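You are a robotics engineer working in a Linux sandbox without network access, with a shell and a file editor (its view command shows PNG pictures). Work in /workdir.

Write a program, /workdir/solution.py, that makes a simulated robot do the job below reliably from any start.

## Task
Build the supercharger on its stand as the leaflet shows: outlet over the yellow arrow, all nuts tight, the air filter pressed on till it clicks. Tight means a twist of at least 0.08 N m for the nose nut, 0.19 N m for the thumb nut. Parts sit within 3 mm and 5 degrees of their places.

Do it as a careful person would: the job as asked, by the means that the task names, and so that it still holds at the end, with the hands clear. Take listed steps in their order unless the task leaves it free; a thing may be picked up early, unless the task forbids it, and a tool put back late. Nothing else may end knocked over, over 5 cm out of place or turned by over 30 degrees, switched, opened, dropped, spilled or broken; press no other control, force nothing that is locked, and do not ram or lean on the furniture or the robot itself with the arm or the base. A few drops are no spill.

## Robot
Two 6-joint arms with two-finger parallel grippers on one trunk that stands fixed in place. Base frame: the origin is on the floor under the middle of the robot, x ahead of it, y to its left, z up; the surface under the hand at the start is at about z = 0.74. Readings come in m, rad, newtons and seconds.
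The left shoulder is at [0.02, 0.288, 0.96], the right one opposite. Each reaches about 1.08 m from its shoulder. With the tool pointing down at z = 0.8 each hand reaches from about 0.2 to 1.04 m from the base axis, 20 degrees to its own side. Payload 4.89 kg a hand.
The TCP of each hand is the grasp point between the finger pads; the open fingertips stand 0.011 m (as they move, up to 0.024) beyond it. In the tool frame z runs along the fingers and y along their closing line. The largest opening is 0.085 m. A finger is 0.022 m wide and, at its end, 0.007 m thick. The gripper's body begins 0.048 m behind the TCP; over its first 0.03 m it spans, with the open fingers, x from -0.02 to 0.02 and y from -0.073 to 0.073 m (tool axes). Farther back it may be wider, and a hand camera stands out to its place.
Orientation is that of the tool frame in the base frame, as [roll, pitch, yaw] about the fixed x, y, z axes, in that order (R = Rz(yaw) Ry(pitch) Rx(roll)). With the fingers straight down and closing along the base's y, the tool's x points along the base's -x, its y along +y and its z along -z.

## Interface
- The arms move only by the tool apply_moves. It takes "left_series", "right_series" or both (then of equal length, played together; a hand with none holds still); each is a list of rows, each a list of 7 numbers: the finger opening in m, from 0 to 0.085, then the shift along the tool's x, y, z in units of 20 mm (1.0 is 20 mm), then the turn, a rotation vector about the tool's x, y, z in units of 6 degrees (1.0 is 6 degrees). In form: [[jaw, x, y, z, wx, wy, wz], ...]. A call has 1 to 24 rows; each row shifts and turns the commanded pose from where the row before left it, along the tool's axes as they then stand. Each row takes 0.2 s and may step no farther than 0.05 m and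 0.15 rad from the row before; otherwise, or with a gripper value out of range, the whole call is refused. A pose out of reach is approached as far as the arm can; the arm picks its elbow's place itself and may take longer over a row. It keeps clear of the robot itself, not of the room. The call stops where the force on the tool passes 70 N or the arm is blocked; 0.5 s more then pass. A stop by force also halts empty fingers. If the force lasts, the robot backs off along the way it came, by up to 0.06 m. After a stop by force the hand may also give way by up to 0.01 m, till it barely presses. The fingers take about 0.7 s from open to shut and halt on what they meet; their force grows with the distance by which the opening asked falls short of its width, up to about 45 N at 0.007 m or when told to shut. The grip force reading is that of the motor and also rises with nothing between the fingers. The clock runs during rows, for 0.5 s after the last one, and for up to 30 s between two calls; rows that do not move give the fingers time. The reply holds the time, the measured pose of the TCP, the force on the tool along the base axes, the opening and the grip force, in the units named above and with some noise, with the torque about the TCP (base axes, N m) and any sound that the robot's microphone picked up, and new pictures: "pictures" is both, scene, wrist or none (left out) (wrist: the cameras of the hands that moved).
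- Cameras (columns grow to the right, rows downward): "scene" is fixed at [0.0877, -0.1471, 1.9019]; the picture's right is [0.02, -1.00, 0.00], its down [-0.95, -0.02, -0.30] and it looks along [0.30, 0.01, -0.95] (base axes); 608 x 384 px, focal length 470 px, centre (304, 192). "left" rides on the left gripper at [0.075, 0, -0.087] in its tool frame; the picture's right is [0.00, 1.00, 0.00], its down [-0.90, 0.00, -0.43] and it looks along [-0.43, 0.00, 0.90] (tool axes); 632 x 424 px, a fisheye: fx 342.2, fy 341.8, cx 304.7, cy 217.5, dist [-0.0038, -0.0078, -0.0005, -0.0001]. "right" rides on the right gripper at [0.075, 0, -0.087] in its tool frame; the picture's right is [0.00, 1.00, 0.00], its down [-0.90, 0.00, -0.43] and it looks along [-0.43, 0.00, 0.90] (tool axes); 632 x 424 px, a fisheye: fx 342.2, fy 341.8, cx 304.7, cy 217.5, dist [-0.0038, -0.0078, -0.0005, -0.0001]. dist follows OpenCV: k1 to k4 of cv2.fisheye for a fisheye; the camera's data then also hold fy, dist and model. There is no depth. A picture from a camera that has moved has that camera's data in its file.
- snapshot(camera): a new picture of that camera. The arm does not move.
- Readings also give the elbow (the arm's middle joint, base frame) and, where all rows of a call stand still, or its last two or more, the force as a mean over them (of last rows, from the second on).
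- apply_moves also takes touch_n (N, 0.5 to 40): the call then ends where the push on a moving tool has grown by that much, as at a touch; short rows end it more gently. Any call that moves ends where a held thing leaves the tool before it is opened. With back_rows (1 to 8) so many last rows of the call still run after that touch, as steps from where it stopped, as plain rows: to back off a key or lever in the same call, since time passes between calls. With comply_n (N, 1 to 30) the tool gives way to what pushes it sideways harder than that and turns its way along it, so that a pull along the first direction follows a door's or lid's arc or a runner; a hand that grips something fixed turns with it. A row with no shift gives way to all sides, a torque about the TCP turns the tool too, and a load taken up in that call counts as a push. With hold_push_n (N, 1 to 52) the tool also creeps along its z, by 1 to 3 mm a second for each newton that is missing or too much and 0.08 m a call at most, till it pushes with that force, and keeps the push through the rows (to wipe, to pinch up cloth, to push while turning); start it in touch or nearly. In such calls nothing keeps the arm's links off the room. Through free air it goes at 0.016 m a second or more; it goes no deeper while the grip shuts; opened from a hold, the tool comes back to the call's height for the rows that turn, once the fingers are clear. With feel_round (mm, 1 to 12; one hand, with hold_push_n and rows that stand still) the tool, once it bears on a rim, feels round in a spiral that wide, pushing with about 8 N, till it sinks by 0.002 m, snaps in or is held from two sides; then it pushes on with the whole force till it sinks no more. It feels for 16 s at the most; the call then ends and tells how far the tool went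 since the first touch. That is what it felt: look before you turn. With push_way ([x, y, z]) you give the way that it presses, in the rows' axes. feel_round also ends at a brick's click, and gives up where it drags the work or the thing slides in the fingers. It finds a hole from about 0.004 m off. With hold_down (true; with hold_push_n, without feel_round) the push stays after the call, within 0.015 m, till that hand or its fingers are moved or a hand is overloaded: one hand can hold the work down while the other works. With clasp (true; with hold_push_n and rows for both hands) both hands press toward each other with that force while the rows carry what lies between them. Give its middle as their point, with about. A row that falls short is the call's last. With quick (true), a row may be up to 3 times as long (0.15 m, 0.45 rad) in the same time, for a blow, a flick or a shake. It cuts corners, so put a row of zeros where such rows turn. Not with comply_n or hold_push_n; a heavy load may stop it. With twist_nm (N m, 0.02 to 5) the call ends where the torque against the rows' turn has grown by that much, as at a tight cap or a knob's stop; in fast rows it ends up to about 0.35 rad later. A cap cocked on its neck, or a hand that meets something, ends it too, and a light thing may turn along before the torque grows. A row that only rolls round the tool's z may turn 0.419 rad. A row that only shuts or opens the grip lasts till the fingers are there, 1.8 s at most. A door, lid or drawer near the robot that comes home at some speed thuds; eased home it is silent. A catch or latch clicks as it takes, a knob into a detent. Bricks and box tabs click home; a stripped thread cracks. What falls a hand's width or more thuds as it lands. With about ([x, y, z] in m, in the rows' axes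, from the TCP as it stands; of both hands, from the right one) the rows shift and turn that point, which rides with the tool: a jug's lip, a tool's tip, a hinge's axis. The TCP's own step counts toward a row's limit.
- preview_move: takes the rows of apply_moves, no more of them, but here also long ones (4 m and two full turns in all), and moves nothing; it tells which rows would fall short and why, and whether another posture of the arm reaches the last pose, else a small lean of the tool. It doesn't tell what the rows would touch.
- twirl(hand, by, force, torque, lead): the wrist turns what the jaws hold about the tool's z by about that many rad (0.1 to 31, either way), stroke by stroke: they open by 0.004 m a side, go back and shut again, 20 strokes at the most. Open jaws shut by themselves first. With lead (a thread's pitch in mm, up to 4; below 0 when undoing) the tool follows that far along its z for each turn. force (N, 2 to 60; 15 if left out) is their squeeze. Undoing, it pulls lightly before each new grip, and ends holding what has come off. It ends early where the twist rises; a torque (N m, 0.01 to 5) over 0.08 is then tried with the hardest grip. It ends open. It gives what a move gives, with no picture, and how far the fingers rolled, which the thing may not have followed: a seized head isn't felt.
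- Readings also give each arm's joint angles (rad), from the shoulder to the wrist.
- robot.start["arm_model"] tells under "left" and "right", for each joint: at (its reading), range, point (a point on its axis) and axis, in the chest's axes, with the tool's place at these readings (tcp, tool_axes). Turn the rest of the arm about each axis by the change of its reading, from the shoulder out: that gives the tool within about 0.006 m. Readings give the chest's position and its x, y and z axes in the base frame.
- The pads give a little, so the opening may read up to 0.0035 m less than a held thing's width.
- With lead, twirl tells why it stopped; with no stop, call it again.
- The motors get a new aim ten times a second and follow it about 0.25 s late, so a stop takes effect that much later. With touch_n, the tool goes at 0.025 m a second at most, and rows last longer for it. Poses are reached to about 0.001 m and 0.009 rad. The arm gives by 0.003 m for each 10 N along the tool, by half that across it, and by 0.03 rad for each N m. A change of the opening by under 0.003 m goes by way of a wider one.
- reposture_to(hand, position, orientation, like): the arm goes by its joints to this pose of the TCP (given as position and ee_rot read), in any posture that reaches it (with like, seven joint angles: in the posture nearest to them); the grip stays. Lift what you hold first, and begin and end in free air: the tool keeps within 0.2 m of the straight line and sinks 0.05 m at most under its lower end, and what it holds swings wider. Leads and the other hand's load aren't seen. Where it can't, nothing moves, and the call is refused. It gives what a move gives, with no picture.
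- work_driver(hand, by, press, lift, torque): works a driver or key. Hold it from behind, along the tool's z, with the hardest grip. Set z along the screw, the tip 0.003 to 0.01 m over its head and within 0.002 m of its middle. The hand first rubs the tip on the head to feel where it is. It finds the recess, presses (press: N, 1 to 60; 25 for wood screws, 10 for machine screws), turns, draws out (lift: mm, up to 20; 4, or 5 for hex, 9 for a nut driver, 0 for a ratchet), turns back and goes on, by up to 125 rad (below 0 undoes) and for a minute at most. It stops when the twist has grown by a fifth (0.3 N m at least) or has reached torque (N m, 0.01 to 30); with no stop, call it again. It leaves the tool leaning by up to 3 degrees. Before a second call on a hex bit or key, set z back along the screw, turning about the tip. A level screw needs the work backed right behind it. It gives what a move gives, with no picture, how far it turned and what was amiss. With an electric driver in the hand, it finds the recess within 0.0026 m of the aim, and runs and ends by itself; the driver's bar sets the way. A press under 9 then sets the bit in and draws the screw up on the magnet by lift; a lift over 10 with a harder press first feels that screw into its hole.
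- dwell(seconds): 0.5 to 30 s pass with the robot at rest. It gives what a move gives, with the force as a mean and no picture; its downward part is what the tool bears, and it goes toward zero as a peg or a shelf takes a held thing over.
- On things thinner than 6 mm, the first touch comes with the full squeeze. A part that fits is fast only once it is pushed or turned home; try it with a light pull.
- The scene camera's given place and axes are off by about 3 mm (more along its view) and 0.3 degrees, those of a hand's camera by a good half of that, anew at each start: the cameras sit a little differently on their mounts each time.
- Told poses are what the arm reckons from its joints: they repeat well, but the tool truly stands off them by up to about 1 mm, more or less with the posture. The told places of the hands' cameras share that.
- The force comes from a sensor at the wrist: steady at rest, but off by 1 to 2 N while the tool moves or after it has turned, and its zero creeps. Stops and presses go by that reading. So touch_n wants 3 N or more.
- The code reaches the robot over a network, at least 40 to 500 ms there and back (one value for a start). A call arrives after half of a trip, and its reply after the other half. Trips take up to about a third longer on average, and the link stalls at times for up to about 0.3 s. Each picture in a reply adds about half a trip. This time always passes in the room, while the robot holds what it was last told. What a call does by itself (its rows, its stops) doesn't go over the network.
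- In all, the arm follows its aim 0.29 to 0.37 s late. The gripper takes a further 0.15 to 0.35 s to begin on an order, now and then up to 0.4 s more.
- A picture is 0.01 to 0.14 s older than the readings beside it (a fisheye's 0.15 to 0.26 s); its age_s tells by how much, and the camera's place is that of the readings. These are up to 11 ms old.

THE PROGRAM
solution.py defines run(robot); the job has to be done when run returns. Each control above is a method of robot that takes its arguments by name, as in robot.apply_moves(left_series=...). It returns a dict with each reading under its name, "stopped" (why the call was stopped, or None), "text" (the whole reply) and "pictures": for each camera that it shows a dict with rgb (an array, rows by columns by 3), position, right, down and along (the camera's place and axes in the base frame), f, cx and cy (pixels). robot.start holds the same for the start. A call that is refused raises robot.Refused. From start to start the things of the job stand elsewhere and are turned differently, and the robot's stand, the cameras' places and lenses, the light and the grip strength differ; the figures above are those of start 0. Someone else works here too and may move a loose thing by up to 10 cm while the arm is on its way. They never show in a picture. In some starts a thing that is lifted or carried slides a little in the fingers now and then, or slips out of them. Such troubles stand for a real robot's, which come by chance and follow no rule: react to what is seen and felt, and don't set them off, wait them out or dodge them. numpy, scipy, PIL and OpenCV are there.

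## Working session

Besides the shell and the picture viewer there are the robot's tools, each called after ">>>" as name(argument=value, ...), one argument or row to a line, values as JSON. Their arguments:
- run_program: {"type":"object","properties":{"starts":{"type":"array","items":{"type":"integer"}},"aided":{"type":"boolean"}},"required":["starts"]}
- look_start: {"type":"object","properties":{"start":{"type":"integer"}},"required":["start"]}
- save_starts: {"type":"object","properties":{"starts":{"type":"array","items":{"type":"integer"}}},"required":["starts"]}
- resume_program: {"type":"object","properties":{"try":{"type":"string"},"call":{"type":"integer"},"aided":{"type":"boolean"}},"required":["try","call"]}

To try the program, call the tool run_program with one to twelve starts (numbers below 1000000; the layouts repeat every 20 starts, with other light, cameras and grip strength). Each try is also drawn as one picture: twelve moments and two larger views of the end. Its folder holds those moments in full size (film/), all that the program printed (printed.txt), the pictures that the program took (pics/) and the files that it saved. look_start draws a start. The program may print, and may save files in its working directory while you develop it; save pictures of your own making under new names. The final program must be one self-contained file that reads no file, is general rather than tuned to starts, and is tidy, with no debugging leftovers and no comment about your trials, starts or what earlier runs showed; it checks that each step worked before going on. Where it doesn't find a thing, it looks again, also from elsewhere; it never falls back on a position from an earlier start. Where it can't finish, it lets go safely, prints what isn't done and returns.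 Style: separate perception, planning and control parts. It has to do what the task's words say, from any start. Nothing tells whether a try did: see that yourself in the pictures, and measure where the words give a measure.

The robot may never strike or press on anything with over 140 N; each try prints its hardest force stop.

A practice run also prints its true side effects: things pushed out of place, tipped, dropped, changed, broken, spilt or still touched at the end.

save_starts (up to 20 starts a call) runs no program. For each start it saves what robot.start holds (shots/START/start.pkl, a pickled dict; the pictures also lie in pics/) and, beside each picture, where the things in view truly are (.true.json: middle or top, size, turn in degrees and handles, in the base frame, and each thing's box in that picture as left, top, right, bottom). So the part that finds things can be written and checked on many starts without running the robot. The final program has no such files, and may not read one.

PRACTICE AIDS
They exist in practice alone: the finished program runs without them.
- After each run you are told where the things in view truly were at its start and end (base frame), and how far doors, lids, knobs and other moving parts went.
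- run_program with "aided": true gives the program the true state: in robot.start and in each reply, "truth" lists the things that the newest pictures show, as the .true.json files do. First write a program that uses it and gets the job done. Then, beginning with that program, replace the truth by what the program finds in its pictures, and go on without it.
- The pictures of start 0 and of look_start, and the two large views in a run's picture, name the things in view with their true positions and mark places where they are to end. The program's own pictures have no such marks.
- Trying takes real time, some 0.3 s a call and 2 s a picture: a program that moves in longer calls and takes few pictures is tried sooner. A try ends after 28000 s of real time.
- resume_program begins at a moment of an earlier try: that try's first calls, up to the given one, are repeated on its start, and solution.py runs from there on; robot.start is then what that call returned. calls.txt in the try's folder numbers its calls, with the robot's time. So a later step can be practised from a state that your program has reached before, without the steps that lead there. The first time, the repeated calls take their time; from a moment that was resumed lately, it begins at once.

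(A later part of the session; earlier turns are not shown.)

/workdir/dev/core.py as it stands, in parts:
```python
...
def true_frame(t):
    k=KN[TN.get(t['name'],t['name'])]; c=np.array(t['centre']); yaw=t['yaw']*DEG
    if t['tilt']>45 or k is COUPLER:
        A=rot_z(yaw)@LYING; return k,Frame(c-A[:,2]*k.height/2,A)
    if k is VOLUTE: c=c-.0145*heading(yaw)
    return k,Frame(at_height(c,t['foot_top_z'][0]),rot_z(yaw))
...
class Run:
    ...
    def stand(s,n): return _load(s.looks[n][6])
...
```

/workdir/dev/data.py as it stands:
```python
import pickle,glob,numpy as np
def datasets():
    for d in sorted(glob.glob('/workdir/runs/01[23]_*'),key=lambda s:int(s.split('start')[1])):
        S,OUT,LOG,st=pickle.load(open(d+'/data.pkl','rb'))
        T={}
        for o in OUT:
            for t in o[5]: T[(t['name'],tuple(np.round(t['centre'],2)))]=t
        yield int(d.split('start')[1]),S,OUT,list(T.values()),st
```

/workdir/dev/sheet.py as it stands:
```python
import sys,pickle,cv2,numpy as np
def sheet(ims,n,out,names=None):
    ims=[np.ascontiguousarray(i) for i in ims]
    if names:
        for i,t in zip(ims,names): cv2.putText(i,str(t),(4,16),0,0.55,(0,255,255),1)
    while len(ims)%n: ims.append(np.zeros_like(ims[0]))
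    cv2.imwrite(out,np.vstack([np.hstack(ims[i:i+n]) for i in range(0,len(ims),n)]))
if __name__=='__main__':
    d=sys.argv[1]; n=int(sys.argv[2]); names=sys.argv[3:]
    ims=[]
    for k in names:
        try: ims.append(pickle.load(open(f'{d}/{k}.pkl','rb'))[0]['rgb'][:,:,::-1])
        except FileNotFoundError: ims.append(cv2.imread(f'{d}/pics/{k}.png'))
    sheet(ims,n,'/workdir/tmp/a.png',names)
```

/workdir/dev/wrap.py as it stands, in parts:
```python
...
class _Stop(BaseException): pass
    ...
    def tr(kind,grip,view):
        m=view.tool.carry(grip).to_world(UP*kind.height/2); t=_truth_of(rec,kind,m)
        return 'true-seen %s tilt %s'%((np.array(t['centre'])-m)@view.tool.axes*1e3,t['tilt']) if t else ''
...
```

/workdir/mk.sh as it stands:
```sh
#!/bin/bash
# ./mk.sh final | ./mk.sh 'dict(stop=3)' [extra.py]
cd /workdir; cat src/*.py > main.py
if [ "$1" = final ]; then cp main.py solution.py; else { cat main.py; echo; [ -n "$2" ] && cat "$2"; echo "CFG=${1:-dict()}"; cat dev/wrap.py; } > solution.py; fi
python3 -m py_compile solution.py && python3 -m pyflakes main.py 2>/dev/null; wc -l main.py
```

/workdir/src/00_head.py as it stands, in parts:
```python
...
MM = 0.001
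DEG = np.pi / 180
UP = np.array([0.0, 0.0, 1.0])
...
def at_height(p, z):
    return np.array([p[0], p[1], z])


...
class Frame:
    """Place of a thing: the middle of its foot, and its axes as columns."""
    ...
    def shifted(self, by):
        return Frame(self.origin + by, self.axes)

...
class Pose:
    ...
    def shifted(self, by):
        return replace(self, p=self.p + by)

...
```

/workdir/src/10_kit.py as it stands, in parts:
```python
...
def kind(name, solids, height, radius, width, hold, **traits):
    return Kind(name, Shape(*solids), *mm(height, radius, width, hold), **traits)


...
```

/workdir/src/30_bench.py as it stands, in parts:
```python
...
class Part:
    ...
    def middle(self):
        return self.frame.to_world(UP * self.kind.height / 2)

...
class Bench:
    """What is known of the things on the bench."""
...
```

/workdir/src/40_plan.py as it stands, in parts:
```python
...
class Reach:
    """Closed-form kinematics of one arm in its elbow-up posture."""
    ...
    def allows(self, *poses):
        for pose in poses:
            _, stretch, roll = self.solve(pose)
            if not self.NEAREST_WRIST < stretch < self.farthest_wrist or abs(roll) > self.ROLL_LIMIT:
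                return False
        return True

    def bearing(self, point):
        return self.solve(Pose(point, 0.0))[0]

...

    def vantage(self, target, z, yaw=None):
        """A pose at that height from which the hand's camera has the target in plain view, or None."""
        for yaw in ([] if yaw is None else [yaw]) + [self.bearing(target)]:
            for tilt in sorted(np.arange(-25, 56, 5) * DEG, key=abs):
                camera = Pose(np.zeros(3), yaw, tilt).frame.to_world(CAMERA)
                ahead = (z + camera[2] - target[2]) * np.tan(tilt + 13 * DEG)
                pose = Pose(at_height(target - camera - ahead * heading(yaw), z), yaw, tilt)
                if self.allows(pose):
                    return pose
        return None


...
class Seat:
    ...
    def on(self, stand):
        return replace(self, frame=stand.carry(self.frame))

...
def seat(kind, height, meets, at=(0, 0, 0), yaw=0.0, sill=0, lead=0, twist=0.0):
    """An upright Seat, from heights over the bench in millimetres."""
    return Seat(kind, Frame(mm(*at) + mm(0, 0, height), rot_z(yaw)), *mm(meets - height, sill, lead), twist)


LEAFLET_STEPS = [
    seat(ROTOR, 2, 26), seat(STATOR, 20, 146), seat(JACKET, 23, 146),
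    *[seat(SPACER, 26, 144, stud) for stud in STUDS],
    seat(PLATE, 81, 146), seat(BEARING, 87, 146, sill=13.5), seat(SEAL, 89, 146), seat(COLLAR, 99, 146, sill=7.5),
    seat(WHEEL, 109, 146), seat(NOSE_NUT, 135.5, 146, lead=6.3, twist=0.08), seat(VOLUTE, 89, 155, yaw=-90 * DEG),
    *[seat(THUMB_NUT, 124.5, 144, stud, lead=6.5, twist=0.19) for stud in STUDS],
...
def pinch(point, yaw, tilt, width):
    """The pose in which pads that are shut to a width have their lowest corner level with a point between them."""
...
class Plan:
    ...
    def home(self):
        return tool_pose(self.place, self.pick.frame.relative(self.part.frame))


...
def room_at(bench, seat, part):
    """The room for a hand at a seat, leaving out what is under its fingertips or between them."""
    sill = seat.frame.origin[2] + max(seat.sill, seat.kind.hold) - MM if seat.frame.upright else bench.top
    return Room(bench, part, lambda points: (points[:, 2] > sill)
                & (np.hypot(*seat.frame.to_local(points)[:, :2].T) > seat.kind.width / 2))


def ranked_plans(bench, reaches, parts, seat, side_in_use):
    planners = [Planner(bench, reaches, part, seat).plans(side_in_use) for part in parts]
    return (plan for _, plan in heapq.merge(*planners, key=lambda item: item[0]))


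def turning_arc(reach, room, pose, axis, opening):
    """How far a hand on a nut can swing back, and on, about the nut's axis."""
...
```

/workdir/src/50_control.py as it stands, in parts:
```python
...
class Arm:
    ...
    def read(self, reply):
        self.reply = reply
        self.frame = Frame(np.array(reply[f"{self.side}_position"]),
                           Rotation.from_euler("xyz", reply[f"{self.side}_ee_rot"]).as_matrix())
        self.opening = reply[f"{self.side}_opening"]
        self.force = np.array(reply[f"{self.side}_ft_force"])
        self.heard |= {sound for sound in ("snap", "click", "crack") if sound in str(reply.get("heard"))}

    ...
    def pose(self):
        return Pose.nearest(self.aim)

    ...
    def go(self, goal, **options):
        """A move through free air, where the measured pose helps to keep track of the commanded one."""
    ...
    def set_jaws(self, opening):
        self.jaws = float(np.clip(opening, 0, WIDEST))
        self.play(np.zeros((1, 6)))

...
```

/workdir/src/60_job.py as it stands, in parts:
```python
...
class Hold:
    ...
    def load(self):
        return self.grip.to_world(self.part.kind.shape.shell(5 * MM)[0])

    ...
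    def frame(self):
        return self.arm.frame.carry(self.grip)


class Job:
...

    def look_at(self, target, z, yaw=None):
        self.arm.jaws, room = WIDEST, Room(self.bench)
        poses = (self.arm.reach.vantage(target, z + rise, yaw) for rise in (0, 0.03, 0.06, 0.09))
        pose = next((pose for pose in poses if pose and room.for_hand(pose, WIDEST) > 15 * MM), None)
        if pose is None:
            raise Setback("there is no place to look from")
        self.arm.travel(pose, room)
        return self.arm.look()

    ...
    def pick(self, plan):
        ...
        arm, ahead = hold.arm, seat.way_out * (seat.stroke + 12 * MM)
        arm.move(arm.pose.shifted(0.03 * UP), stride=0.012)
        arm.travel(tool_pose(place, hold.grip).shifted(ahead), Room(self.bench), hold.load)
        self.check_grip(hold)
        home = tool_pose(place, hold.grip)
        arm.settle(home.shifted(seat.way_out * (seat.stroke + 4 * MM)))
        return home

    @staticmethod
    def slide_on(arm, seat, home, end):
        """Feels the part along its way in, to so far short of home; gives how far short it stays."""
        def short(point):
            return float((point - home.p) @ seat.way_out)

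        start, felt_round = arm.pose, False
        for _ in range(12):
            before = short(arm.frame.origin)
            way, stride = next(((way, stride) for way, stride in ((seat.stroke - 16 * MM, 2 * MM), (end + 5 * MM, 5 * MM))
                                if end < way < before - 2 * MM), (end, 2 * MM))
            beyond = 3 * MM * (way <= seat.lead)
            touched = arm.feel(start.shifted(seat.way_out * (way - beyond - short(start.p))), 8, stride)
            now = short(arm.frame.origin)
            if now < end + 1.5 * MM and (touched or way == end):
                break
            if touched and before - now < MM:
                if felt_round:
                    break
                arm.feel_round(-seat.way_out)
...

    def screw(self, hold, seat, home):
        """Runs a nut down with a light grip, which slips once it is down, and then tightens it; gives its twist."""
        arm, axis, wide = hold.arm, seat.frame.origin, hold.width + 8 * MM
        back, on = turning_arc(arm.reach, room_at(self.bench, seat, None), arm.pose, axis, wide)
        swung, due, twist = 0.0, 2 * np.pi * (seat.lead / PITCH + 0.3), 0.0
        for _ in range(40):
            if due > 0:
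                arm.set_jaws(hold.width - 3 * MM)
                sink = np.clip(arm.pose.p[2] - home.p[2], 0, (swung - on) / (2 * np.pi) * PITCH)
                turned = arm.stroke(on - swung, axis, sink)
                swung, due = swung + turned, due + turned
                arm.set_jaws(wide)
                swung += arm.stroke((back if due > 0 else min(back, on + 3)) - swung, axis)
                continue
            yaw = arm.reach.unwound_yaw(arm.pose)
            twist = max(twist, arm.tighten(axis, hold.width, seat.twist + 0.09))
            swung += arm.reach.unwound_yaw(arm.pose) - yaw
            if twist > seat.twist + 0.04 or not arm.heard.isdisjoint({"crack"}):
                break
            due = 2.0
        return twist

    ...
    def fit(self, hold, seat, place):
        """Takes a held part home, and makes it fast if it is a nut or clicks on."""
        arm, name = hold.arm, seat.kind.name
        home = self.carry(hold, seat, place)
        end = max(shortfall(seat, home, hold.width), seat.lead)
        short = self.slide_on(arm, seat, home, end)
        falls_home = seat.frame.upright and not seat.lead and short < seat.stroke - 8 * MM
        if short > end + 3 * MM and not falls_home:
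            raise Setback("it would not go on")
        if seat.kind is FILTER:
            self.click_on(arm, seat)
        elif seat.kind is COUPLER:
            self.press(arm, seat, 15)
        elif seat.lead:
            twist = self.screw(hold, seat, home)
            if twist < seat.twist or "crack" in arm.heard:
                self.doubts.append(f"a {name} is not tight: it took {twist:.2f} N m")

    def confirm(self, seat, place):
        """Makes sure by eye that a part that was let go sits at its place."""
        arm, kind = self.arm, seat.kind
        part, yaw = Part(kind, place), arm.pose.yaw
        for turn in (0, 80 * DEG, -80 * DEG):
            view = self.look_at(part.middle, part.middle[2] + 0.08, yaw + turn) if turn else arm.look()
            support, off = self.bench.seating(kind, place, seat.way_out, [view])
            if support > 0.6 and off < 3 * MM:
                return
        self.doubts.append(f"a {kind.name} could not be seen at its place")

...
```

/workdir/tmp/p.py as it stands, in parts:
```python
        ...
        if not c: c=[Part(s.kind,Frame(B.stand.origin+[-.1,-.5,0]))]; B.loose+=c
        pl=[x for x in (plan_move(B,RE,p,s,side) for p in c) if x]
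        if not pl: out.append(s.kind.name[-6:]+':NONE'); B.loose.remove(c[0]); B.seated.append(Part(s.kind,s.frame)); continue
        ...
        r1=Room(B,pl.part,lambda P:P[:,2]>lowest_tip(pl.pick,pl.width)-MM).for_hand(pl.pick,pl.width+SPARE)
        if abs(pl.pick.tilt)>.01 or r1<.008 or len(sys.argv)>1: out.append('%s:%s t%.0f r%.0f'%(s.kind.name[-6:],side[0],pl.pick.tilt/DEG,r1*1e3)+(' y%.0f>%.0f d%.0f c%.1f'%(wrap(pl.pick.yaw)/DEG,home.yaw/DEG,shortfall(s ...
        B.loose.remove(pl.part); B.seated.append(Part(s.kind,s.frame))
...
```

```bash
cd /workdir && python3 - <<'E'
def sub(f,a,b):
    s=open(f).read(); assert s.count(a)==1,(f,a,s.count(a)); open(f,'w').write(s.replace(a,b))
f='src/40_plan.py'
sub(f,'''    def vantage(self, target, z, yaw=None):
        """A pose at that height from which the hand's camera has the target in plain view, or None."""''','''    def vantage(self, target, z, yaw, slant):
        """A pose at that height from which the hand's camera has the target so far off the tool's axis, or None."""''')
sub(f,'np.tan(tilt + 13 * DEG)','np.tan(tilt + slant)')
f='src/60_job.py'
sub(f,'def look_at(self, target, z, yaw=None):','def look_at(self, target, z, yaw=None, slant=13 * DEG):')
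sub(f,'vantage(target, z + rise, yaw)','vantage(target, z + rise, yaw, slant)')
sub(f,'self.look_at(part.middle, part.middle[2] + 0.08, yaw + turn) if turn','self.look_at(part.middle, part.middle[2] + 0.08, yaw + turn, 32 * DEG) if turn')
sub(f,'''    def screw(self, hold, seat, home):''','''    @staticmethod
    def stand_up(hold, seat, home):
        """Brings a leaning hand upright round a nut that rests on its thread; gives the new home pose."""
        arm = hold.arm
        upright = pinch(seat.frame.origin + seat.kind.hold * UP, home.yaw, 0.0, hold.width)
        if abs(home.tilt) < 3 * DEG or not arm.reach.allows(upright, upright.shifted(0.04 * UP)):
            return home
        arm.set_jaws(hold.width + 8 * MM)
        arm.go(upright.shifted(seat.lead * UP))
        return upright

    def screw(self, hold, seat, home):''')
sub(f,'self.screw(hold, seat, home)','self.screw(hold, seat, self.stand_up(hold, seat, home))')
sub(f,'''not arm.heard.isdisjoint({"crack"})''','''"crack" in arm.heard''')
f='tmp/p.py'
s=open(f).read()
a=s.index("        pl=[x for x"); b=s.index("        r1=Room")
s=s[:a]+"""        pl=next(ranked_plans(B,RE,c,s,side),None)
        if not pl: out.append(s.kind.name[-6:]+':NONE'); B.loose.remove(c[0]); B.seated.append(Part(s.kind,s.frame)); continue
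        side=pl.side; home=pl.home
        if s.lead:
            up=pinch(s.frame.origin+s.kind.hold*UP,home.yaw,0.,pl.width); arc=turning_arc(RE[side],room_at(B,s,pl.part),up,s.frame.origin,pl.width+8*MM)
            if arc[0]-arc[1]<5.3 or not RE[side].allows(up.shifted(.04*UP)): out.append('ARC%.1f'%(arc[0]-arc[1]))
"""+s[b:].replace("abs(pl.pick.tilt)>.01 or r1<.008","abs(pl.pick.tilt)>.3 or r1<.005").replace("d%.0f c%.1f'","d%.0f'").replace(",pl.cost)",")").replace("'%s:%s t%.0f r%.0f'%(s.kind.name[-6:],side[0],pl.pick.tilt/DEG,","'%s:%s t%.0f>%.0f r%.0f'%(s.kind.name[-6:],side[0],pl.pick.tilt/DEG,home.tilt/DEG,")
open(f,'w').write(s)
E
(timeout 560 python3 tmp/p.py 1 2 3 4 5 6 7 8 9 10 > tmp/p1.txt 2>&1 &  timeout 560 python3 tmp/p.py 11 12 13 14 15 16 17 18 19 > tmp/p2.txt 2>&1; wait); cat tmp/p1.txt tmp/p2.txt
```

```text
1 13s rotor:l t0>0 r20 y-15>-30 d0 | stator:l t0>0 r13 y-32>-45 d22 | jacket:l t0>0 r20 y-13>-45 d11 | spacer:l t0>0 r20 y3>-30 d7 | spacer:l t0>0 r20 y4>-30 d7 | spacer:r t0>0 r20 y11>15 d7 | spacer:r t0>0 r7 y88>30 d7 |  plate:l t0>0 r20 y-14>-45 d0 | earing:l t0>0 r20 y-8>-30 d7 | l ring:l t0>0 r20 y-25>-45 d0 | collar:l t0>0 r20 y-25>-30 d4 |  wheel:l t0>0 r20 y-21>-30 d0 | se nut:l t0>0 r20 y-26>-30 d0 | volute:r t0>0 r20 y-2>-0 d0 | mb nut:r t0>0 r20 y-2>15 d0 | mb nut:r t0>0 r20 y-30>75 d0 | mb nut:r t0>0 r20 y-30>15 d0 | mb nut:r t0>0 r20 y-30>75 d0 | oupler:r t-15>-15 r20 y90>-90 d0 | filter:r t0>0 r20 y-30>15 d0
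2 22s rotor:l t0>0 r20 y-15>-30 d0 | stator:l t0>0 r20 y-28>-45 d22 | jacket:l t0>0 r20 y-15>-45 d11 | spacer:l t0>0 r20 y-6>-30 d7 | spacer:l t0>0 r20 y2>-30 d7 | spacer:l t-39>51 r20 y97>-30 d19 | spacer:l t0>0 r4 y21>-30 d7 |  plate:l t0>0 r20 y28>-45 d0 | earing:l t0>0 r20 y7>-30 d7 | l ring:l t0>0 r20 y-12>-45 d0 | collar:r t0>0 r17 y19>30 d4 |  wheel:r t0>0 r20 y40>30 d0 | se nut:r t0>0 r17 y-8>30 d0 | volute:r t0>0 r20 y15>15 d0 | mb nut:r t0>0 r19 y108>15 d0 | mb nut:r t0>0 r20 y-30>75 d0 | mb nut:r t0>0 r20 y-30>15 d0 | mb nut:r t0>0 r20 y-30>75 d0 | oupler:r t15>15 r20 y90>90 d0 | filter:r t0>0 r20 y-30>30 d0
3 27s rotor:l t0>0 r20 y-15>-30 d0 | stator:l t0>0 r20 y-13>-45 d22 | jacket:r t0>0 r20 y10>45 d11 | spacer:l t0>0 r20 y-8>-30 d7 | spacer:l t0>0 r20 y-25>-30 d7 | spacer:r t-8>-8 r5 y-3>30 d6 | spacer:r t0>0 r3 y87>30 d7 |  plate:l t0>0 r20 y8>-45 d0 | earing:l t0>0 r20 y-48>-30 d7 | l ring:l t0>0 r20 y-28>-45 d0 | collar:l t0>0 r20 y1>-30 d4 |  wheel:r t0>0 r15 y34>30 d0 | se nut:r t0>0 r18 y67>15 d0 | volute:r t0>0 r20 y19>-45 d0 | mb nut:r t0>0 r20 y-50>15 d0 | mb nut:r t0>0 r20 y-45>75 d0 | mb nut:r t0>0 r20 y-45>15 d0 | mb nut:r t0>0 r20 y-45>75 d0 | oupler:r t-15>-15 r20 y90>-90 d0 | filter:r t0>0 r20 y-45>15 d0
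4 5s rotor:l t0>0 r20 y-15>-30 d0 | stator:l t0>0 r20 y-27>-45 d22 | jacket:l t0>0 r20 y-19>-45 d11 | spacer:l t0>0 r20 y4>-30 d7 | spacer:l t0>0 r20 y9>-30 d7 | spacer:l t0>0 r20 y1>-30 d7 | spacer:l t0>0 r20 y-7>-30 d7 |  plate:l t0>0 r20 y29>-45 d0 | earing:l t0>0 r20 y-6>-30 d7 | l ring:l t0>0 r20 y-32>-45 d0 | collar:l t0>0 r20 y-14>-30 d4 |  wheel:r t0>0 r20 y26>30 d0 | se nut:r t0>0 r20 y-9>30 d0 | volute:r t0>0 r20 y-20>45 d0 | mb nut:r t0>0 r20 y4>15 d0 | mb nut:r t0>0 r20 y-30>75 d0 | mb nut:r t0>0 r20 y-30>15 d0 | mb nut:r t0>0 r20 y-30>75 d0 | oupler:r t-15>-15 r20 y90>-90 d0 | filter:r t0>0 r20 y-30>30 d0
5 14s rotor:l t0>0 r20 y0>-30 d0 | stator:l t0>0 r20 y-17>-45 d22 | jacket:l t0>0 r20 y-13>-45 d11 | spacer:l t0>0 r18 y-45>-15 d7 | spacer:l t0>0 r20 y2>-30 d7 | spacer:l t0>0 r20 y-10>-30 d7 | spacer:l t-8>-8 r8 y21>-30 d6 |  plate:l t0>0 r20 y28>-45 d0 | earing:l t0>0 r20 y0>-30 d7 | l ring:l t0>0 r20 y-29>-45 d0 | collar:l t0>0 r20 y6>-30 d4 |  wheel:r t0>0 r20 y3>30 d0 | se nut:r t0>0 r20 y17>30 d0 | volute:r t0>0 r20 y14>-120 d0 | mb nut:r t0>0 r12 y120>15 d0 | mb nut:r t0>0 r20 y-15>75 d0 | mb nut:r t0>0 r20 y-15>15 d0 | mb nut:r t0>0 r20 y-15>75 d0 | oupler:r t15>15 r20 y90>90 d0 | filter:r t0>0 r20 y-15>30 d0
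6 11s rotor:l t0>0 r20 y-15>-45 d0 | stator:l t0>0 r20 y-22>-45 d22 | jacket:l t0>0 r20 y-20>-45 d11 | spacer:l t0>0 r20 y9>-30 d7 | spacer:l t0>0 r20 y-20>-30 d7 | spacer:l t0>0 r18 y-46>-45 d7 | spacer:l t39>-51 r9 y-26>-15 d19 |  plate:l t0>0 r20 y41>-45 d0 | earing:l t0>0 r16 y-9>-45 d7 | l ring:l t0>0 r20 y-45>-45 d0 | collar:l t0>0 r20 y-39>-45 d4 |  wheel:r t0>0 r20 y33>30 d0 | se nut:r t0>0 r14 y99>30 d0 | volute:r t0>0 r20 y-28>45 d0 | mb nut:r t0>0 r20 y-6>15 d0 | mb nut:r t0>0 r20 y-45>75 d0 | mb nut:r t0>0 r20 y-45>15 d0 | mb nut:r t0>0 r20 y-45>75 d0 | oupler:r t-15>-15 r20 y90>-90 d0 | filter:r t0>0 r20 y-45>30 d0
7 6s rotor:l t0>0 r20 y-15>-30 d0 | stator:l t0>0 r20 y-28>-45 d22 | jacket:l t0>0 r20 y-17>-45 d11 | spacer:l t0>0 r20 y3>-30 d7 | spacer:l t0>0 r20 y-3>-30 d7 | spacer:l t0>0 r18 y-28>-30 d7 | spacer:l t0>0 r12 y-46>-30 d7 |  plate:l t0>0 r20 y-10>-45 d0 | earing:l t0>0 r20 y4>-30 d7 | l ring:l t0>0 r20 y-37>-45 d0 | collar:l t0>0 r14 y-1>-30 d4 |  wheel:r t0>0 r20 y19>30 d0 | se nut:r t0>0 r20 y13>30 d0 | volute:r t0>0 r20 y78>-0 d0 | mb nut:r t0>0 r20 y-21>15 d0 | mb nut:r t0>0 r20 y-30>75 d0 | mb nut:r t0>0 r20 y-30>15 d0 | mb nut:r t0>0 r20 y-30>75 d0 | oupler:r t-15>-15 r20 y90>-90 d0 | filter:r t0>0 r20 y-30>30 d0
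8 6s rotor:l t0>0 r20 y-15>-30 d0 | stator:l t8>8 r16 y-42>-45 d20 | jacket:l t0>0 r20 y-1>-45 d11 | spacer:l t0>0 r20 y17>-30 d7 | spacer:l t0>0 r20 y-15>-30 d7 | spacer:l t0>0 r20 y-21>-30 d7 | spacer:l t0>0 r10 y-96>-30 d7 |  plate:l t0>0 r20 y38>-45 d0 | earing:l t0>0 r20 y-4>-30 d7 | l ring:l t0>0 r20 y-23>-45 d0 | collar:l t0>0 r20 y-26>-30 d4 |  wheel:l t0>0 r20 y-48>-30 d0 | se nut:r t0>0 r20 y19>30 d0 | volute:r t0>0 r20 y1>-0 d0 | mb nut:r t0>0 r20 y1>15 d0 | mb nut:r t0>0 r20 y-30>75 d0 | mb nut:r t0>0 r20 y-30>15 d0 | mb nut:r t0>0 r20 y-30>75 d0 | oupler:r t15>15 r20 y90>90 d0 | filter:r t0>0 r20 y-30>30 d0
9 4s rotor:l t0>0 r20 y-15>-30 d0 | stator:l t0>0 r20 y-25>-45 d22 | jacket:l t0>0 r20 y-23>-45 d11 | spacer:l t0>0 r20 y8>-30 d7 | spacer:l t0>0 r20 y-15>-30 d7 | spacer:r t0>0 r20 y8>30 d7 | spacer:r t0>0 r20 y-2>30 d7 |  plate:l t0>0 r20 y30>-45 d0 | earing:l t0>0 r20 y-30>-30 d7 | l ring:l t0>0 r20 y-34>-45 d0 | collar:l t0>0 r20 y-16>-30 d4 |  wheel:r t0>0 r16 y-2>30 d0 | se nut:l t0>0 r20 y-36>-30 d0 | volute:r t0>0 r20 y17>15 d0 | mb nut:r t-8>-8 r20 y0>15 d0 | mb nut:r t0>0 r20 y-45>75 d0 | mb nut:r t0>0 r20 y-45>15 d0 | mb nut:r t0>0 r20 y-45>75 d0 | oupler:r t-15>-15 r20 y90>-90 d0 | filter:r t0>0 r20 y-45>30 d0
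10 17s rotor:l t0>0 r20 y0>-15 d0 | stator:l t8>8 r17 y-55>-45 d20 | jacket:l t0>0 r20 y-8>-45 d11 | spacer:l t0>0 r20 y-31>-15 d7 | spacer:l t0>0 r20 y22>-30 d7 | spacer:l t-8>-8 r8 y-103>-30 d6 | spacer:l t-8>-8 r6 y85>-30 d6 |  plate:l t0>0 r20 y50>-45 d0 | earing:l t0>0 r20 y-3>-30 d7 | l ring:l t0>0 r20 y-15>-45 d0 | collar:l t0>0 r20 y5>-15 d4 |  wheel:l t0>0 r20 y-28>-30 d0 | se nut:l t0>0 r20 y-30>-15 d0 | volute:r t0>0 r20 y17>-15 d0 | mb nut:r t16>16 r16 y35>15 d0 | mb nut:r t0>0 r20 y-15>75 d0 | mb nut:r t0>0 r20 y-15>15 d0 | mb nut:r t0>0 r20 y-15>75 d0 | oupler:r t15>15 r20 y90>90 d0 | filter:r t0>0 r20 y-15>30 d0
11 26s rotor:l t0>0 r20 y-15>-45 d0 | stator:l t0>0 r20 y-49>-45 d22 | jacket:l t0>0 r20 y-32>-45 d11 | spacer:l t0>0 r20 y1>-30 d7 | spacer:l t0>0 r20 y-22>-30 d7 | spacer:r t16>16 r12 y36>30 d5 | spacer:r t-8>-8 r5 y-68>-0 d6 |  plate:l t0>0 r20 y26>-45 d0 | earing:l t0>0 r20 y-35>-45 d7 | l ring:r t0>0 r18 y39>45 d0 | collar:r t34>34 r5 y4>15 d4 |  wheel:r t0>0 r20 y29>30 d0 | se nut:r t0>0 r20 y31>15 d0 | volute:r t0>0 r20 y10>-0 d0 | mb nut:r t0>0 r9 y42>15 d0 | mb nut:r t0>0 r20 y-45>75 d0 | mb nut:r t0>0 r20 y-45>15 d0 | mb nut:r t0>0 r20 y-45>75 d0 | oupler:r t-15>-15 r20 y90>-90 d0 | filter:r t0>0 r20 y-45>15 d0
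12 5s rotor:l t0>0 r20 y0>-15 d0 | stator:l t0>0 r20 y17>-45 d22 | jacket:l t0>0 r20 y-15>-45 d11 | spacer:l t0>0 r20 y0>-15 d7 | spacer:l t0>0 r20 y4>-30 d7 | spacer:l t0>0 r20 y2>-30 d7 | spacer:l t0>0 r18 y-39>-30 d7 |  plate:l t0>0 r20 y23>-45 d0 | earing:l t0>0 r20 y-2>-30 d7 | l ring:l t0>0 r13 y-165>-45 d0 | collar:l t0>0 r20 y-14>-15 d4 |  wheel:r t0>0 r20 y11>30 d0 | se nut:l t0>0 r20 y-42>-15 d0 | volute:r t0>0 r20 y8>15 d0 | mb nut:r t0>0 r20 y-4>15 d0 | mb nut:r t0>0 r20 y-15>75 d0 | mb nut:r t0>0 r20 y-15>15 d0 | mb nut:r t0>0 r20 y-15>75 d0 | oupler:r t15>15 r20 y90>90 d0 | filter:r t0>0 r20 y-15>30 d0
13 5s rotor:l t0>0 r20 y0>-30 d0 | stator:l t0>0 r20 y-25>-45 d22 | jacket:l t0>0 r20 y-11>-45 d11 | spacer:l t0>0 r20 y1>-15 d7 | spacer:l t0>0 r20 y1>-30 d7 | spacer:r t0>0 r19 y28>30 d7 | spacer:r t0>0 r20 y19>30 d7 |  plate:l t0>0 r20 y5>-45 d0 | earing:l t0>0 r20 y-27>-30 d7 | l ring:l t0>0 r20 y-32>-45 d0 | collar:l t-8>-8 r20 y12>-30 d4 |  wheel:r t0>0 r20 y15>30 d0 | se nut:r t0>0 r20 y13>30 d0 | volute:r t0>0 r20 y-12>90 d0 | mb nut:r t0>0 r20 y-3>15 d0 | mb nut:r t0>0 r20 y-30>75 d0 | mb nut:r t0>0 r20 y-30>15 d0 | mb nut:r t0>0 r20 y-30>75 d0 | oupler:r t15>15 r20 y90>90 d0 | filter:r t0>0 r20 y-30>30 d0
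14 10s rotor:l t0>0 r20 y0>-30 d0 | stator:l t0>0 r20 y-7>-45 d22 | jacket:l t0>0 r20 y6>-45 d11 | spacer:l t0>0 r20 y4>-15 d7 | spacer:l t0>0 r20 y26>-30 d7 | spacer:l t0>0 r20 y1>-30 d7 | spacer:l t-8>-8 r11 y-29>-30 d6 |  plate:l t0>0 r20 y27>-45 d0 | earing:l t0>0 r20 y-2>-30 d7 | l ring:l t0>0 r20 y-25>-45 d0 | collar:l t0>0 r20 y-40>-30 d4 |  wheel:r t0>0 r12 y59>30 d0 | se nut:r t0>0 r20 y9>30 d0 | volute:r t0>0 r20 y-13>180 d0 | mb nut:r t0>0 r20 y-18>15 d0 | mb nut:r t0>0 r20 y-15>75 d0 | mb nut:r t0>0 r20 y-15>15 d0 | mb nut:r t0>0 r20 y-15>75 d0 | oupler:r t15>15 r20 y90>90 d0 | filter:r t0>0 r20 y-15>30 d0
15 20s rotor:l t0>0 r20 y-15>-30 d0 | stator:l t0>0 r20 y-7>-45 d22 | jacket:l t0>0 r20 y-19>-45 d11 | spacer:r t-16>-16 r13 y-14>15 d5 | spacer:r t8>8 r18 y168>-0 d6 | spacer:r t8>8 r7 y2>30 d6 | spacer:r t-39>51 r17 y97>15 d19 |  plate:l t0>0 r20 y-4>-45 d0 | earing:l t0>0 r20 y-6>-30 d7 | l ring:l t0>0 r20 y-41>-45 d0 | collar:l t0>0 r20 y-33>-30 d4 |  wheel:r t0>0 r20 y34>30 d0 | se nut:r t0>0 r20 y-19>30 d0 | volute:r t0>0 r20 y-30>30 d0 | mb nut:r t0>0 r20 y-30>15 d0 | mb nut:r t0>0 r20 y-30>75 d0 | mb nut:r t0>0 r20 y-30>15 d0 | mb nut:r t0>0 r20 y-30>75 d0 | oupler:r t-15>-15 r20 y90>-90 d0 | filter:r t0>0 r20 y-30>30 d0
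16 6s rotor:l t0>0 r20 y-15>-45 d0 | stator:l t0>0 r20 y-2>-45 d22 | jacket:l t0>0 r20 y-38>-45 d11 | spacer:l t0>0 r20 y-21>-30 d7 | spacer:l t0>0 r17 y-17>-30 d7 | spacer:l t0>0 r20 y-24>-45 d7 | spacer:l t-39>51 r20 y9>15 d19 |  plate:l t0>0 r20 y31>-45 d0 | earing:l t0>0 r20 y-22>-45 d7 | l ring:r t0>0 r20 y35>45 d0 | collar:l t0>0 r20 y-24>-45 d4 |  wheel:r t0>0 r16 y49>30 d0 | se nut:r t0>0 r10 y-1>15 d0 | volute:r t0>0 r20 y-1>0 d0 | mb nut:r t-16>-16 r20 y-26>15 d0 | mb nut:r t0>0 r20 y-45>75 d0 | mb nut:r t0>0 r20 y-45>15 d0 | mb nut:r t0>0 r20 y-45>75 d0 | oupler:r t-15>-15 r20 y90>-90 d0 | filter:r t0>0 r20 y-45>15 d0
17 11s rotor:l t0>0 r20 y0>-15 d0 | stator:l t0>0 r20 y-2>-45 d22 | jacket:l t0>0 r20 y-7>-45 d11 | spacer:l t0>0 r20 y-4>-15 d7 | spacer:l t0>0 r11 y-36>-30 d7 | spacer:l t8>8 r7 y1>-15 d6 | spacer:l t0>0 r8 y88>-30 d7 |  plate:l t0>0 r20 y33>-45 d0 | earing:l t0>0 r20 y-4>-30 d7 | l ring:l t0>0 r20 y-16>-45 d0 | collar:l t0>0 r20 y-7>-15 d4 |  wheel:l t0>0 r20 y-27>-30 d0 | se nut:l t0>0 r11 y-9>-15 d0 | volute:r t0>0 r20 y75>0 d0 | mb nut:r t0>0 r17 y87>15 d0 | mb nut:r t0>0 r20 y-15>75 d0 | mb nut:r t0>0 r20 y-15>15 d0 | mb nut:r t0>0 r20 y-15>75 d0 | oupler:r t15>15 r20 y90>90 d0 | filter:r t0>0 r20 y-15>30 d0
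18 8s rotor:l t0>0 r20 y0>-15 d0 | stator:l t0>0 r20 y0>-45 d22 | jacket:l t0>0 r20 y28>-45 d11 | spacer:l t0>0 r20 y4>-15 d7 | spacer:l t0>0 r18 y-60>-30 d7 | spacer:l t0>0 r20 y-21>-30 d7 | spacer:l t-39>51 r3 y61>15 d19 |  plate:l t0>0 r20 y22>-45 d0 | earing:l t0>0 r20 y3>-30 d7 | l ring:l t0>0 r20 y-4>-45 d0 | collar:l t0>0 r20 y14>-15 d4 |  wheel:l t0>0 r20 y-41>-30 d0 | se nut:r t0>0 r20 y20>30 d0 | volute:r t0>0 r20 y24>-0 d0 | mb nut:r t0>0 r20 y18>15 d0 | mb nut:r t0>0 r20 y-15>75 d0 | mb nut:r t0>0 r20 y-15>15 d0 | mb nut:r t0>0 r20 y-15>75 d0 | oupler:r t15>15 r20 y90>90 d0 | filter:r t0>0 r20 y-15>30 d0
19 9s rotor:l t8>8 r20 y-15>-15 d0 | stator:l t8>8 r20 y-7>-45 d20 | jacket:l t8>8 r20 y-9>-45 d9 | spacer:l t24>24 r20 y-9>-75 d5 | spacer:l t0>0 r12 y-14>-30 d7 | spacer:l t45>45 r20 y7>-15 d7 | spacer:r t45>45 r5 y21>15 d7 |  plate:l t0>0 r20 y38>-45 d0 | earing:l t0>0 r20 y-8>-30 d7 | l ring:l t0>0 r20 y-18>-45 d0 | collar:l t0>0 r12 y-102>-15 d4 |  wheel:l t0>0 r20 y-27>-30 d0 | se nut:r t0>0 r20 y-7>15 d0 | volute:r t-8>-8 r20 y-50>135 d0 | ARC0.0 | mb nut:r t24>24 r20 y14>15 d0 | ARC0.0 | mb nut:r t8>8 r20 y-15>30 d0 | mb nut:r t0>0 r20 y-15>15 d0 | mb nut:r t0>0 r20 y-15>75 d0 | oupler:r t15>15 r20 y90>90 d0 | filter:r t8>8 r20 y-15>15 d0
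```

```bash
cd /workdir && cat > tmp/a.py <<'E'
exec(open("dev/core.py").read())
import json
n=19
st=pickle.load(open(f'shots/{n}/start.pkl','rb')); T=json.load(open(glob.glob(f'shots/{n}/pics/*scene*.true.json')[0]))['things']
RE={s:Reach(st['arm_model'][s],np.array(st['chest position'])) for s in ('left','right')}
ro=[true_frame(t)[1] for t in T if t['name']=='rotor'][0]
B=Bench(Frame(at_height(ro.origin+[-.085,-.165,0],.74))); print(B.stand.origin)
B.seated=[Part(s.kind,s.on(B.stand).frame) for s in LEAFLET_STEPS[:14]]
for i in (12,14,15,16,17):
    s=LEAFLET_STEPS[i].on(B.stand); B.seated=[Part(x.kind,x.on(B.stand).frame) for x in LEAFLET_STEPS[:i]]; room=room_at(B,s,None)
    for side in RE:
        out=[]
        for t in (0,3,6,9,12,16,24):
            p=pinch(s.frame.origin+(s.kind.hold+s.lead)*UP,RE[side].bearing(s.frame.origin),t*DEG,s.kind.width)
            a=turning_arc(RE[side],room,p,s.frame.origin,s.kind.width+8*MM) if RE[side].allows(p) else (0,0); out.append('%d:%.1f'%(t,a[0]-a[1]))
        print(i,side,*out)
E
python3 tmp/a.py; ./mk.sh 'dict()'
```

```text
[0.84 0.   0.74]
12 left 0:5.6 3:4.6 6:3.7 9:3.5 12:3.3 16:3.3 24:3.1
12 right 0:5.6 3:4.6 6:3.7 9:3.5 12:3.3 16:3.3 24:3.1
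14 left 0:0.0 3:0.0 6:0.0 9:0.0 12:0.9 16:1.5 24:2.1
14 right 0:0.0 3:0.0 6:0.0 9:0.0 12:0.9 16:1.5 24:2.1
15 left 0:5.6 3:5.6 6:5.6 9:5.6 12:4.7 16:4.2 24:3.7
15 right 0:0.0 3:0.0 6:1.1 9:1.9 12:2.2 16:2.4 24:2.6
16 left 0:5.6 3:5.6 6:5.6 9:5.6 12:5.6 16:5.4 24:4.3
16 right 0:5.6 3:5.6 6:5.6 9:5.6 12:5.6 16:5.4 24:4.3
17 left 0:0.0 3:0.0 6:1.1 9:1.9 12:2.2 16:2.4 24:2.6
17 right 0:5.6 3:5.6 6:5.6 9:5.6 12:4.7 16:4.2 24:3.7
1659 main.py
```

>>> run_program(
  starts=[2],
  aided=true,
)

```text
start 2: the program ran to its end; ended at 1568 s after 858 calls; force stops 0; side effects: none; picture: runs/020_start2/film.png
truly, at the start (base frame, m): rotor middle [0.625, 0.165, 0.822], turned -90.0 degrees; stator middle [0.413, 0.12, 0.765], turned -28.0 degrees; cooling jacket middle [0.505, 0.198, 0.769], turned 180.0 degrees; long spacer middle [0.589, -0.017, 0.777], turned -54.0 degrees; long spacer middle [0.729, 0.28, 0.767], turned 159.0 degrees; long spacer middle [0.566, 0.239, 0.767], turned 77.0 degrees; long spacer middle [0.535, 0.124, 0.746], turned 7.0 degrees; back plate middle [0.502, 0.422, 0.749], turned -107.0 degrees; sealed bearing middle [0.335, 0.299, 0.746], turned 22.0 degrees; seal ring middle [0.36, 0.21, 0.748], turned 93.0 degrees; shaft collar middle [0.411, -0.06, 0.745], turned 169.0 degrees; compressor wheel middle [0.366, 0.006, 0.753], turned 175.0 degrees; volute middle [0.54, -0.286, 0.775], turned -90.0 degrees; outlet coupler middle [0.39, -0.16, 0.763], turned 90.0 degrees; nose nut middle [0.432, -0.261, 0.75], turned -68.0 degrees; thumb nut middle [0.564, -0.141, 0.748], turned 138.0 degrees
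truly, at the end (base frame, m): cooling jacket middle [0.54, 0.0, 0.792], turned 148.0 degrees; long spacer middle [0.54, -0.071, 0.793], turned -99.0 degrees; long spacer middle [0.611, 0.0, 0.793], turned 127.0 degrees; long spacer middle [0.54, 0.071, 0.793], turned 46.0 degrees; long spacer middle [0.469, 0.0, 0.793], turned 169.0 degrees; back plate middle [0.54, 0.0, 0.83], turned -180.0 degrees; volute middle [0.54, -0.015, 0.864], turned -90.0 degrees; outlet coupler middle [0.493, -0.098, 0.847], turned 177.0 degrees; nose nut middle [0.54, 0.0, 0.885], turned -26.0 degrees; thumb nut middle [0.469, 0.0, 0.873], turned 22.0 degrees; thumb nut middle [0.54, 0.071, 0.873], turned 141.0 degrees; thumb nut middle [0.54, -0.071, 0.873], turned 37.0 degrees; thumb nut middle [0.611, 0.0, 0.873], turned 134.0 degrees; air filter middle [0.54, 0.0, 0.914], turned -49.0 degrees
530 thumb nut: it slipped out of the fingers
```

```bash
cd /workdir; cat > dev/tr.py <<'E'
# compact per-step digest of runs: python3 dev/tr.py 020 [-v]
import sys,glob,re
for pat in [a for a in sys.argv[1:] if a[0]!='-']:
  for d in sorted(glob.glob(f'/workdir/runs/{pat}*')):
    try: L=open(d+'/trace.txt').read().split('\n')
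    except OSError: continue
    print('##',d.split('/')[-1],[l for l in L if l.startswith('== done')][-1:][0][:34] if any(l.startswith('== done') for l in L) else ''); cur=[]; odd=False; n=0
    for l in L:
        w=l.split()
        if not w: continue
        if w[0].isdigit():
            n=int(w[0])
            if 'heard' in l and 'snap' not in l: cur.append(f'{n}:'+l.split('heard=')[1][:10]); odd=True
            if 'feel_round' in l: cur.append(f'{n}:FR'); odd=True
            if 'REFUSED' in l: cur.append(l[:150]); odd=True
            if 'look<look_at<<listcomp' in l or 'look<look_at<look_over_half' in l and n>40: cur.append('WIDE')
        elif w[0]=='slid': s,e=float(w[-3]),float(w[-1]); cur.append('sl%.1f/%.0f'%(s,e)); odd|=s>e+2.5 and 'rotor' not in l
        elif w[0]=='seating': cur.append('se%s%s'%(w[-2][1:],w[-1])); odd|=float(w[-2])<.68 or abs(float(w[-1]))>2.2
        elif w[0]=='twist': cur.append('tw'+w[1]); odd|=float(w[1])<.23 and 'nose' not in last or float(w[1])<.12
        elif w[0]=='PRINT': cur.append(f'{n}:"'+' '.join(w[1:])+'"'); odd=True
        elif w[0]=='plan': last=l; pl=w[-10][0]+'t'+w[-6]+'>'+w[-1]
        elif w[0]=='seen_grip':
            v=[[float(x) for x in re.findall(r'-?\d+\.?\d*',g)] for g in re.findall(r'\[(.*?)\]',l)]
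            if max(map(abs,v[1]))>1.5 or len(v)>2 and max(map(abs,v[2]))>2.2 or float(l.split('sup ')[1][:4])<.5: cur.append(f'{n}:grip d{v[1]} s{l.split("sup ")[1][:4]} '+(f'err{v[2]} t{w[-1]}' if len(v)>2 else '')); odd=True
        elif w[0]=='==':
            if w[2]=='0': cur=[]; m=min(int(x[3:]) for x in w[8:]) if len(w)>8 else 0; print('  survey n',len(w)-8,'min',m) if len(w)!=28 or m<22 else 0; continue
            ts=re.findall(r'truth-seat \[(.*?)\]',l); bad=ts and 'volute' not in l and max(abs(float(x)) for x in ts[0].split())>2.6
            if odd or bad or '-v' in sys.argv: print(' ',w[2],last.split()[1][:6],pl,*cur,('SEAT '+ts[0]) if bad else '','@'+w[4])
            cur=[]; odd=False
    if cur: print('  open:',*cur)
E
python3 dev/tr.py 020 -v; grep -E "^5(2[2-9]|3[0-9]) " runs/020_start2/trace.txt | cut -c1-210; grep "== done 20" runs/020_start2/trace.txt
```

```text
## 020_start2 == done 20 call 856 t1562 real 206
  1 rotor lt0>0 47:grip d[0.2, 0.0, -1.8] s0.89 err[-1.6, -0.9, 1.8] t0 58:FR sl-0.8/0 se.85+0.2  @62
  2 stator lt0>0 sl21.4/21 se.81+0.5  @87
  3 coolin lt0>0 sl10.9/11 se.88-0.3  @113
  4 spacer lt0>0 sl7.8/8 se.91+0.7  @139
  5 spacer lt0>0 sl7.2/7 se.79+1.4  @164
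  6 spacer lt-39>51 178:grip d[1.7, 0.1, -1.8] s0.77 err[0.4, -1.6, 3.5] t90 182:grip d[0.0, -0.2, 0.3] s0.83 err[-1.6, -1.1, 2.3] t0 sl18.9/18 se.78-0.3  @190
  7 spacer lt0>0 204:grip d[-0.0, 0.0, 0.1] s0.73 err[4.6, -1.1, -0.6] t1 208:grip d[0.1, 0.1, 2.1] s0.63 err[3.3, -0.4, -2.6] t1 212:FR sl5.8/5 se.75+1.3  @217
  8 back lt0>0 sl-0.2/0 se.74+0.3  @243
  9 bearin lt0>0 sl8.7/8 se.77+0.8  @269
  10 seal lt0>0 sl0.1/0 se.89-0.1  @294
  11 shaft rt0>0 sl4.4/4 se.66-0.8  @322
  12 compre rt0>0 sl-0.4/0 se.80-0.6  @344
  13 nose rt0>0 sl5.8/6 tw0.17 se.85-0.3  @419
  14 volute rt0>0 434:grip d[0.0, 0.0, -0.2] s0.73 err[3.4, -15.5, 0.3] t0 438:grip d[-0.3, -0.7, 2.4] s0.36 err[2.1, -14.1, -1.3] t5 443:FR sl-3.1/0 se.80-0.5  @447
  15 thumb rt0>0 459:grip d[0.1, 0.0, -0.4] s0.73 err[-103.2, 241.4, -0.9] t0 463:grip d[-0.1, -0.3, 0.3] s0.90 err[82.0, -124.1, 154.9] t0 sl6.3/6 tw0.28 se.92+0.2 SEAT  -46.4 -142.3 -125.  @515
  16 thumb rt0>0 528:grip d[0.1, -0.0, -0.4] s0.74 err[-176.5, 131.3, 0.9] t0 530:"thumb nut: it slipped out of the fingers" WIDE WIDE WIDE WIDE 561:grip d[0.1, 0.0, -0.4] s0.85 err[-177.7, 126.1, 0.6] t0 566:grip d[-0.1, -0.3, 0.4] s0.87 err[199.8, -79.8, 155.9] t0 sl6.3/6 tw0.28 se.88+0.4 SEAT   24.6 -213.3 -125.  @641
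  17 thumb rt0>0 sl6.4/6 tw0.24 se.88+0.4  @733
  18 thumb rt24>24 747:grip d[0.0, 0.0, -0.2] s0.74 err[-147.2, 84.2, -70.3] t0 751:grip d[-0.1, 0.1, -0.2] s0.70 err[-31.4, 86.3, 49.1] t0 sl5.9/6 tw0.30 se.83+1.0 SEAT -70.4  69.7   0.  @805
  19 outlet rt15>15 sl-1.3/0 se.76-0.7  @833
  20 air rt0>0 sl-0.3/0 se.84-1.4  @856
522 t948 move<go<travel r n3 p[ 386.8 -271.2  796.4] F[0.5 0.3 0.6] T[-20 110 -20] o36.3
523 t948 look<pick<install
524 t950 move<go<settle r n1 p[ 387.9 -271.3  795.9] F[0.1 0.3 0.4] T[-50  30 -30] o36.3
525 t951 move<go<settle r n1 p[ 387.9 -271.3  795.9] F[0.1 0.3 0.6] T[-50  30 -20] o36.3
526 t953 move<feel<pick r n6 p[ 387.7 -272.   768.5] F[0.2 0.  0.5] T[ 10  30 -10] o36.3
527 t955 set_jaws<shut_on<pick r n1 p[ 387.7 -272.   768.5] F[ 0.  -0.1  0.2] T[30 30 10] o24.8
528 t955 look<pick<install
529 t957 move<carry<fit r n3 p[ 387.  -271.8  797.6] F[ 0.2 -0.2 -0.3] T[40 30  0] o24.8
530 t958 move<travel<carry r n4 p[ 387.8 -272.4  798.6] F[ 1.3 -0.6 -0.6] T[ 70 140  10] o14.3 stopped=stopped in row 1 (right hand): the held thing left the tool; the commanded pose is now the measured one
531 t960 set_jaws<let_go<do_step r n1 p[ 386.6 -271.8  798.2] F[-0.3 -0.4  0.2] T[ 70 -40 -10] o26.4
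532 t961 move<let_go<do_step r n2 p[ 386.7 -271.7  828. ] F[ 0.  -0.3 -0.1] T[ 40  30 -10] o26.4
533 t963 move<travel<look_at r n5 p[ 387.2 -271.5 1059.7] F[-0.1 -0.1 -0.3] T[ 30   0 -10] o85.3
534 t966 move<go<travel r n4 p[ 669.1 -300.5 1060.6] F[ 0.1  0.  -0.2] T[20 20  0] o85.3
535 t966 look<look_at<look_over_half
536 t969 move<go<travel r n4 p[ 391.8 -257.9 1060. ] F[-0.1 -0.1  0. ] T[ 30   0 -20] o85.3
537 t969 look<look_at<look_over_half
538 t972 move<travel<park r n2 p[ 390.9 -257.9 1119.2] F[-0.1 -0.2 -0.3] T[ 50 -10 -10] o85.3
539 t974 move<go<travel r n4 p[ 399.2 -500.  1119.3] F[-0.2  0.   0.1] T[  0 -10  10] o85.3
== done 20 call 856 t1562 real 2062
```

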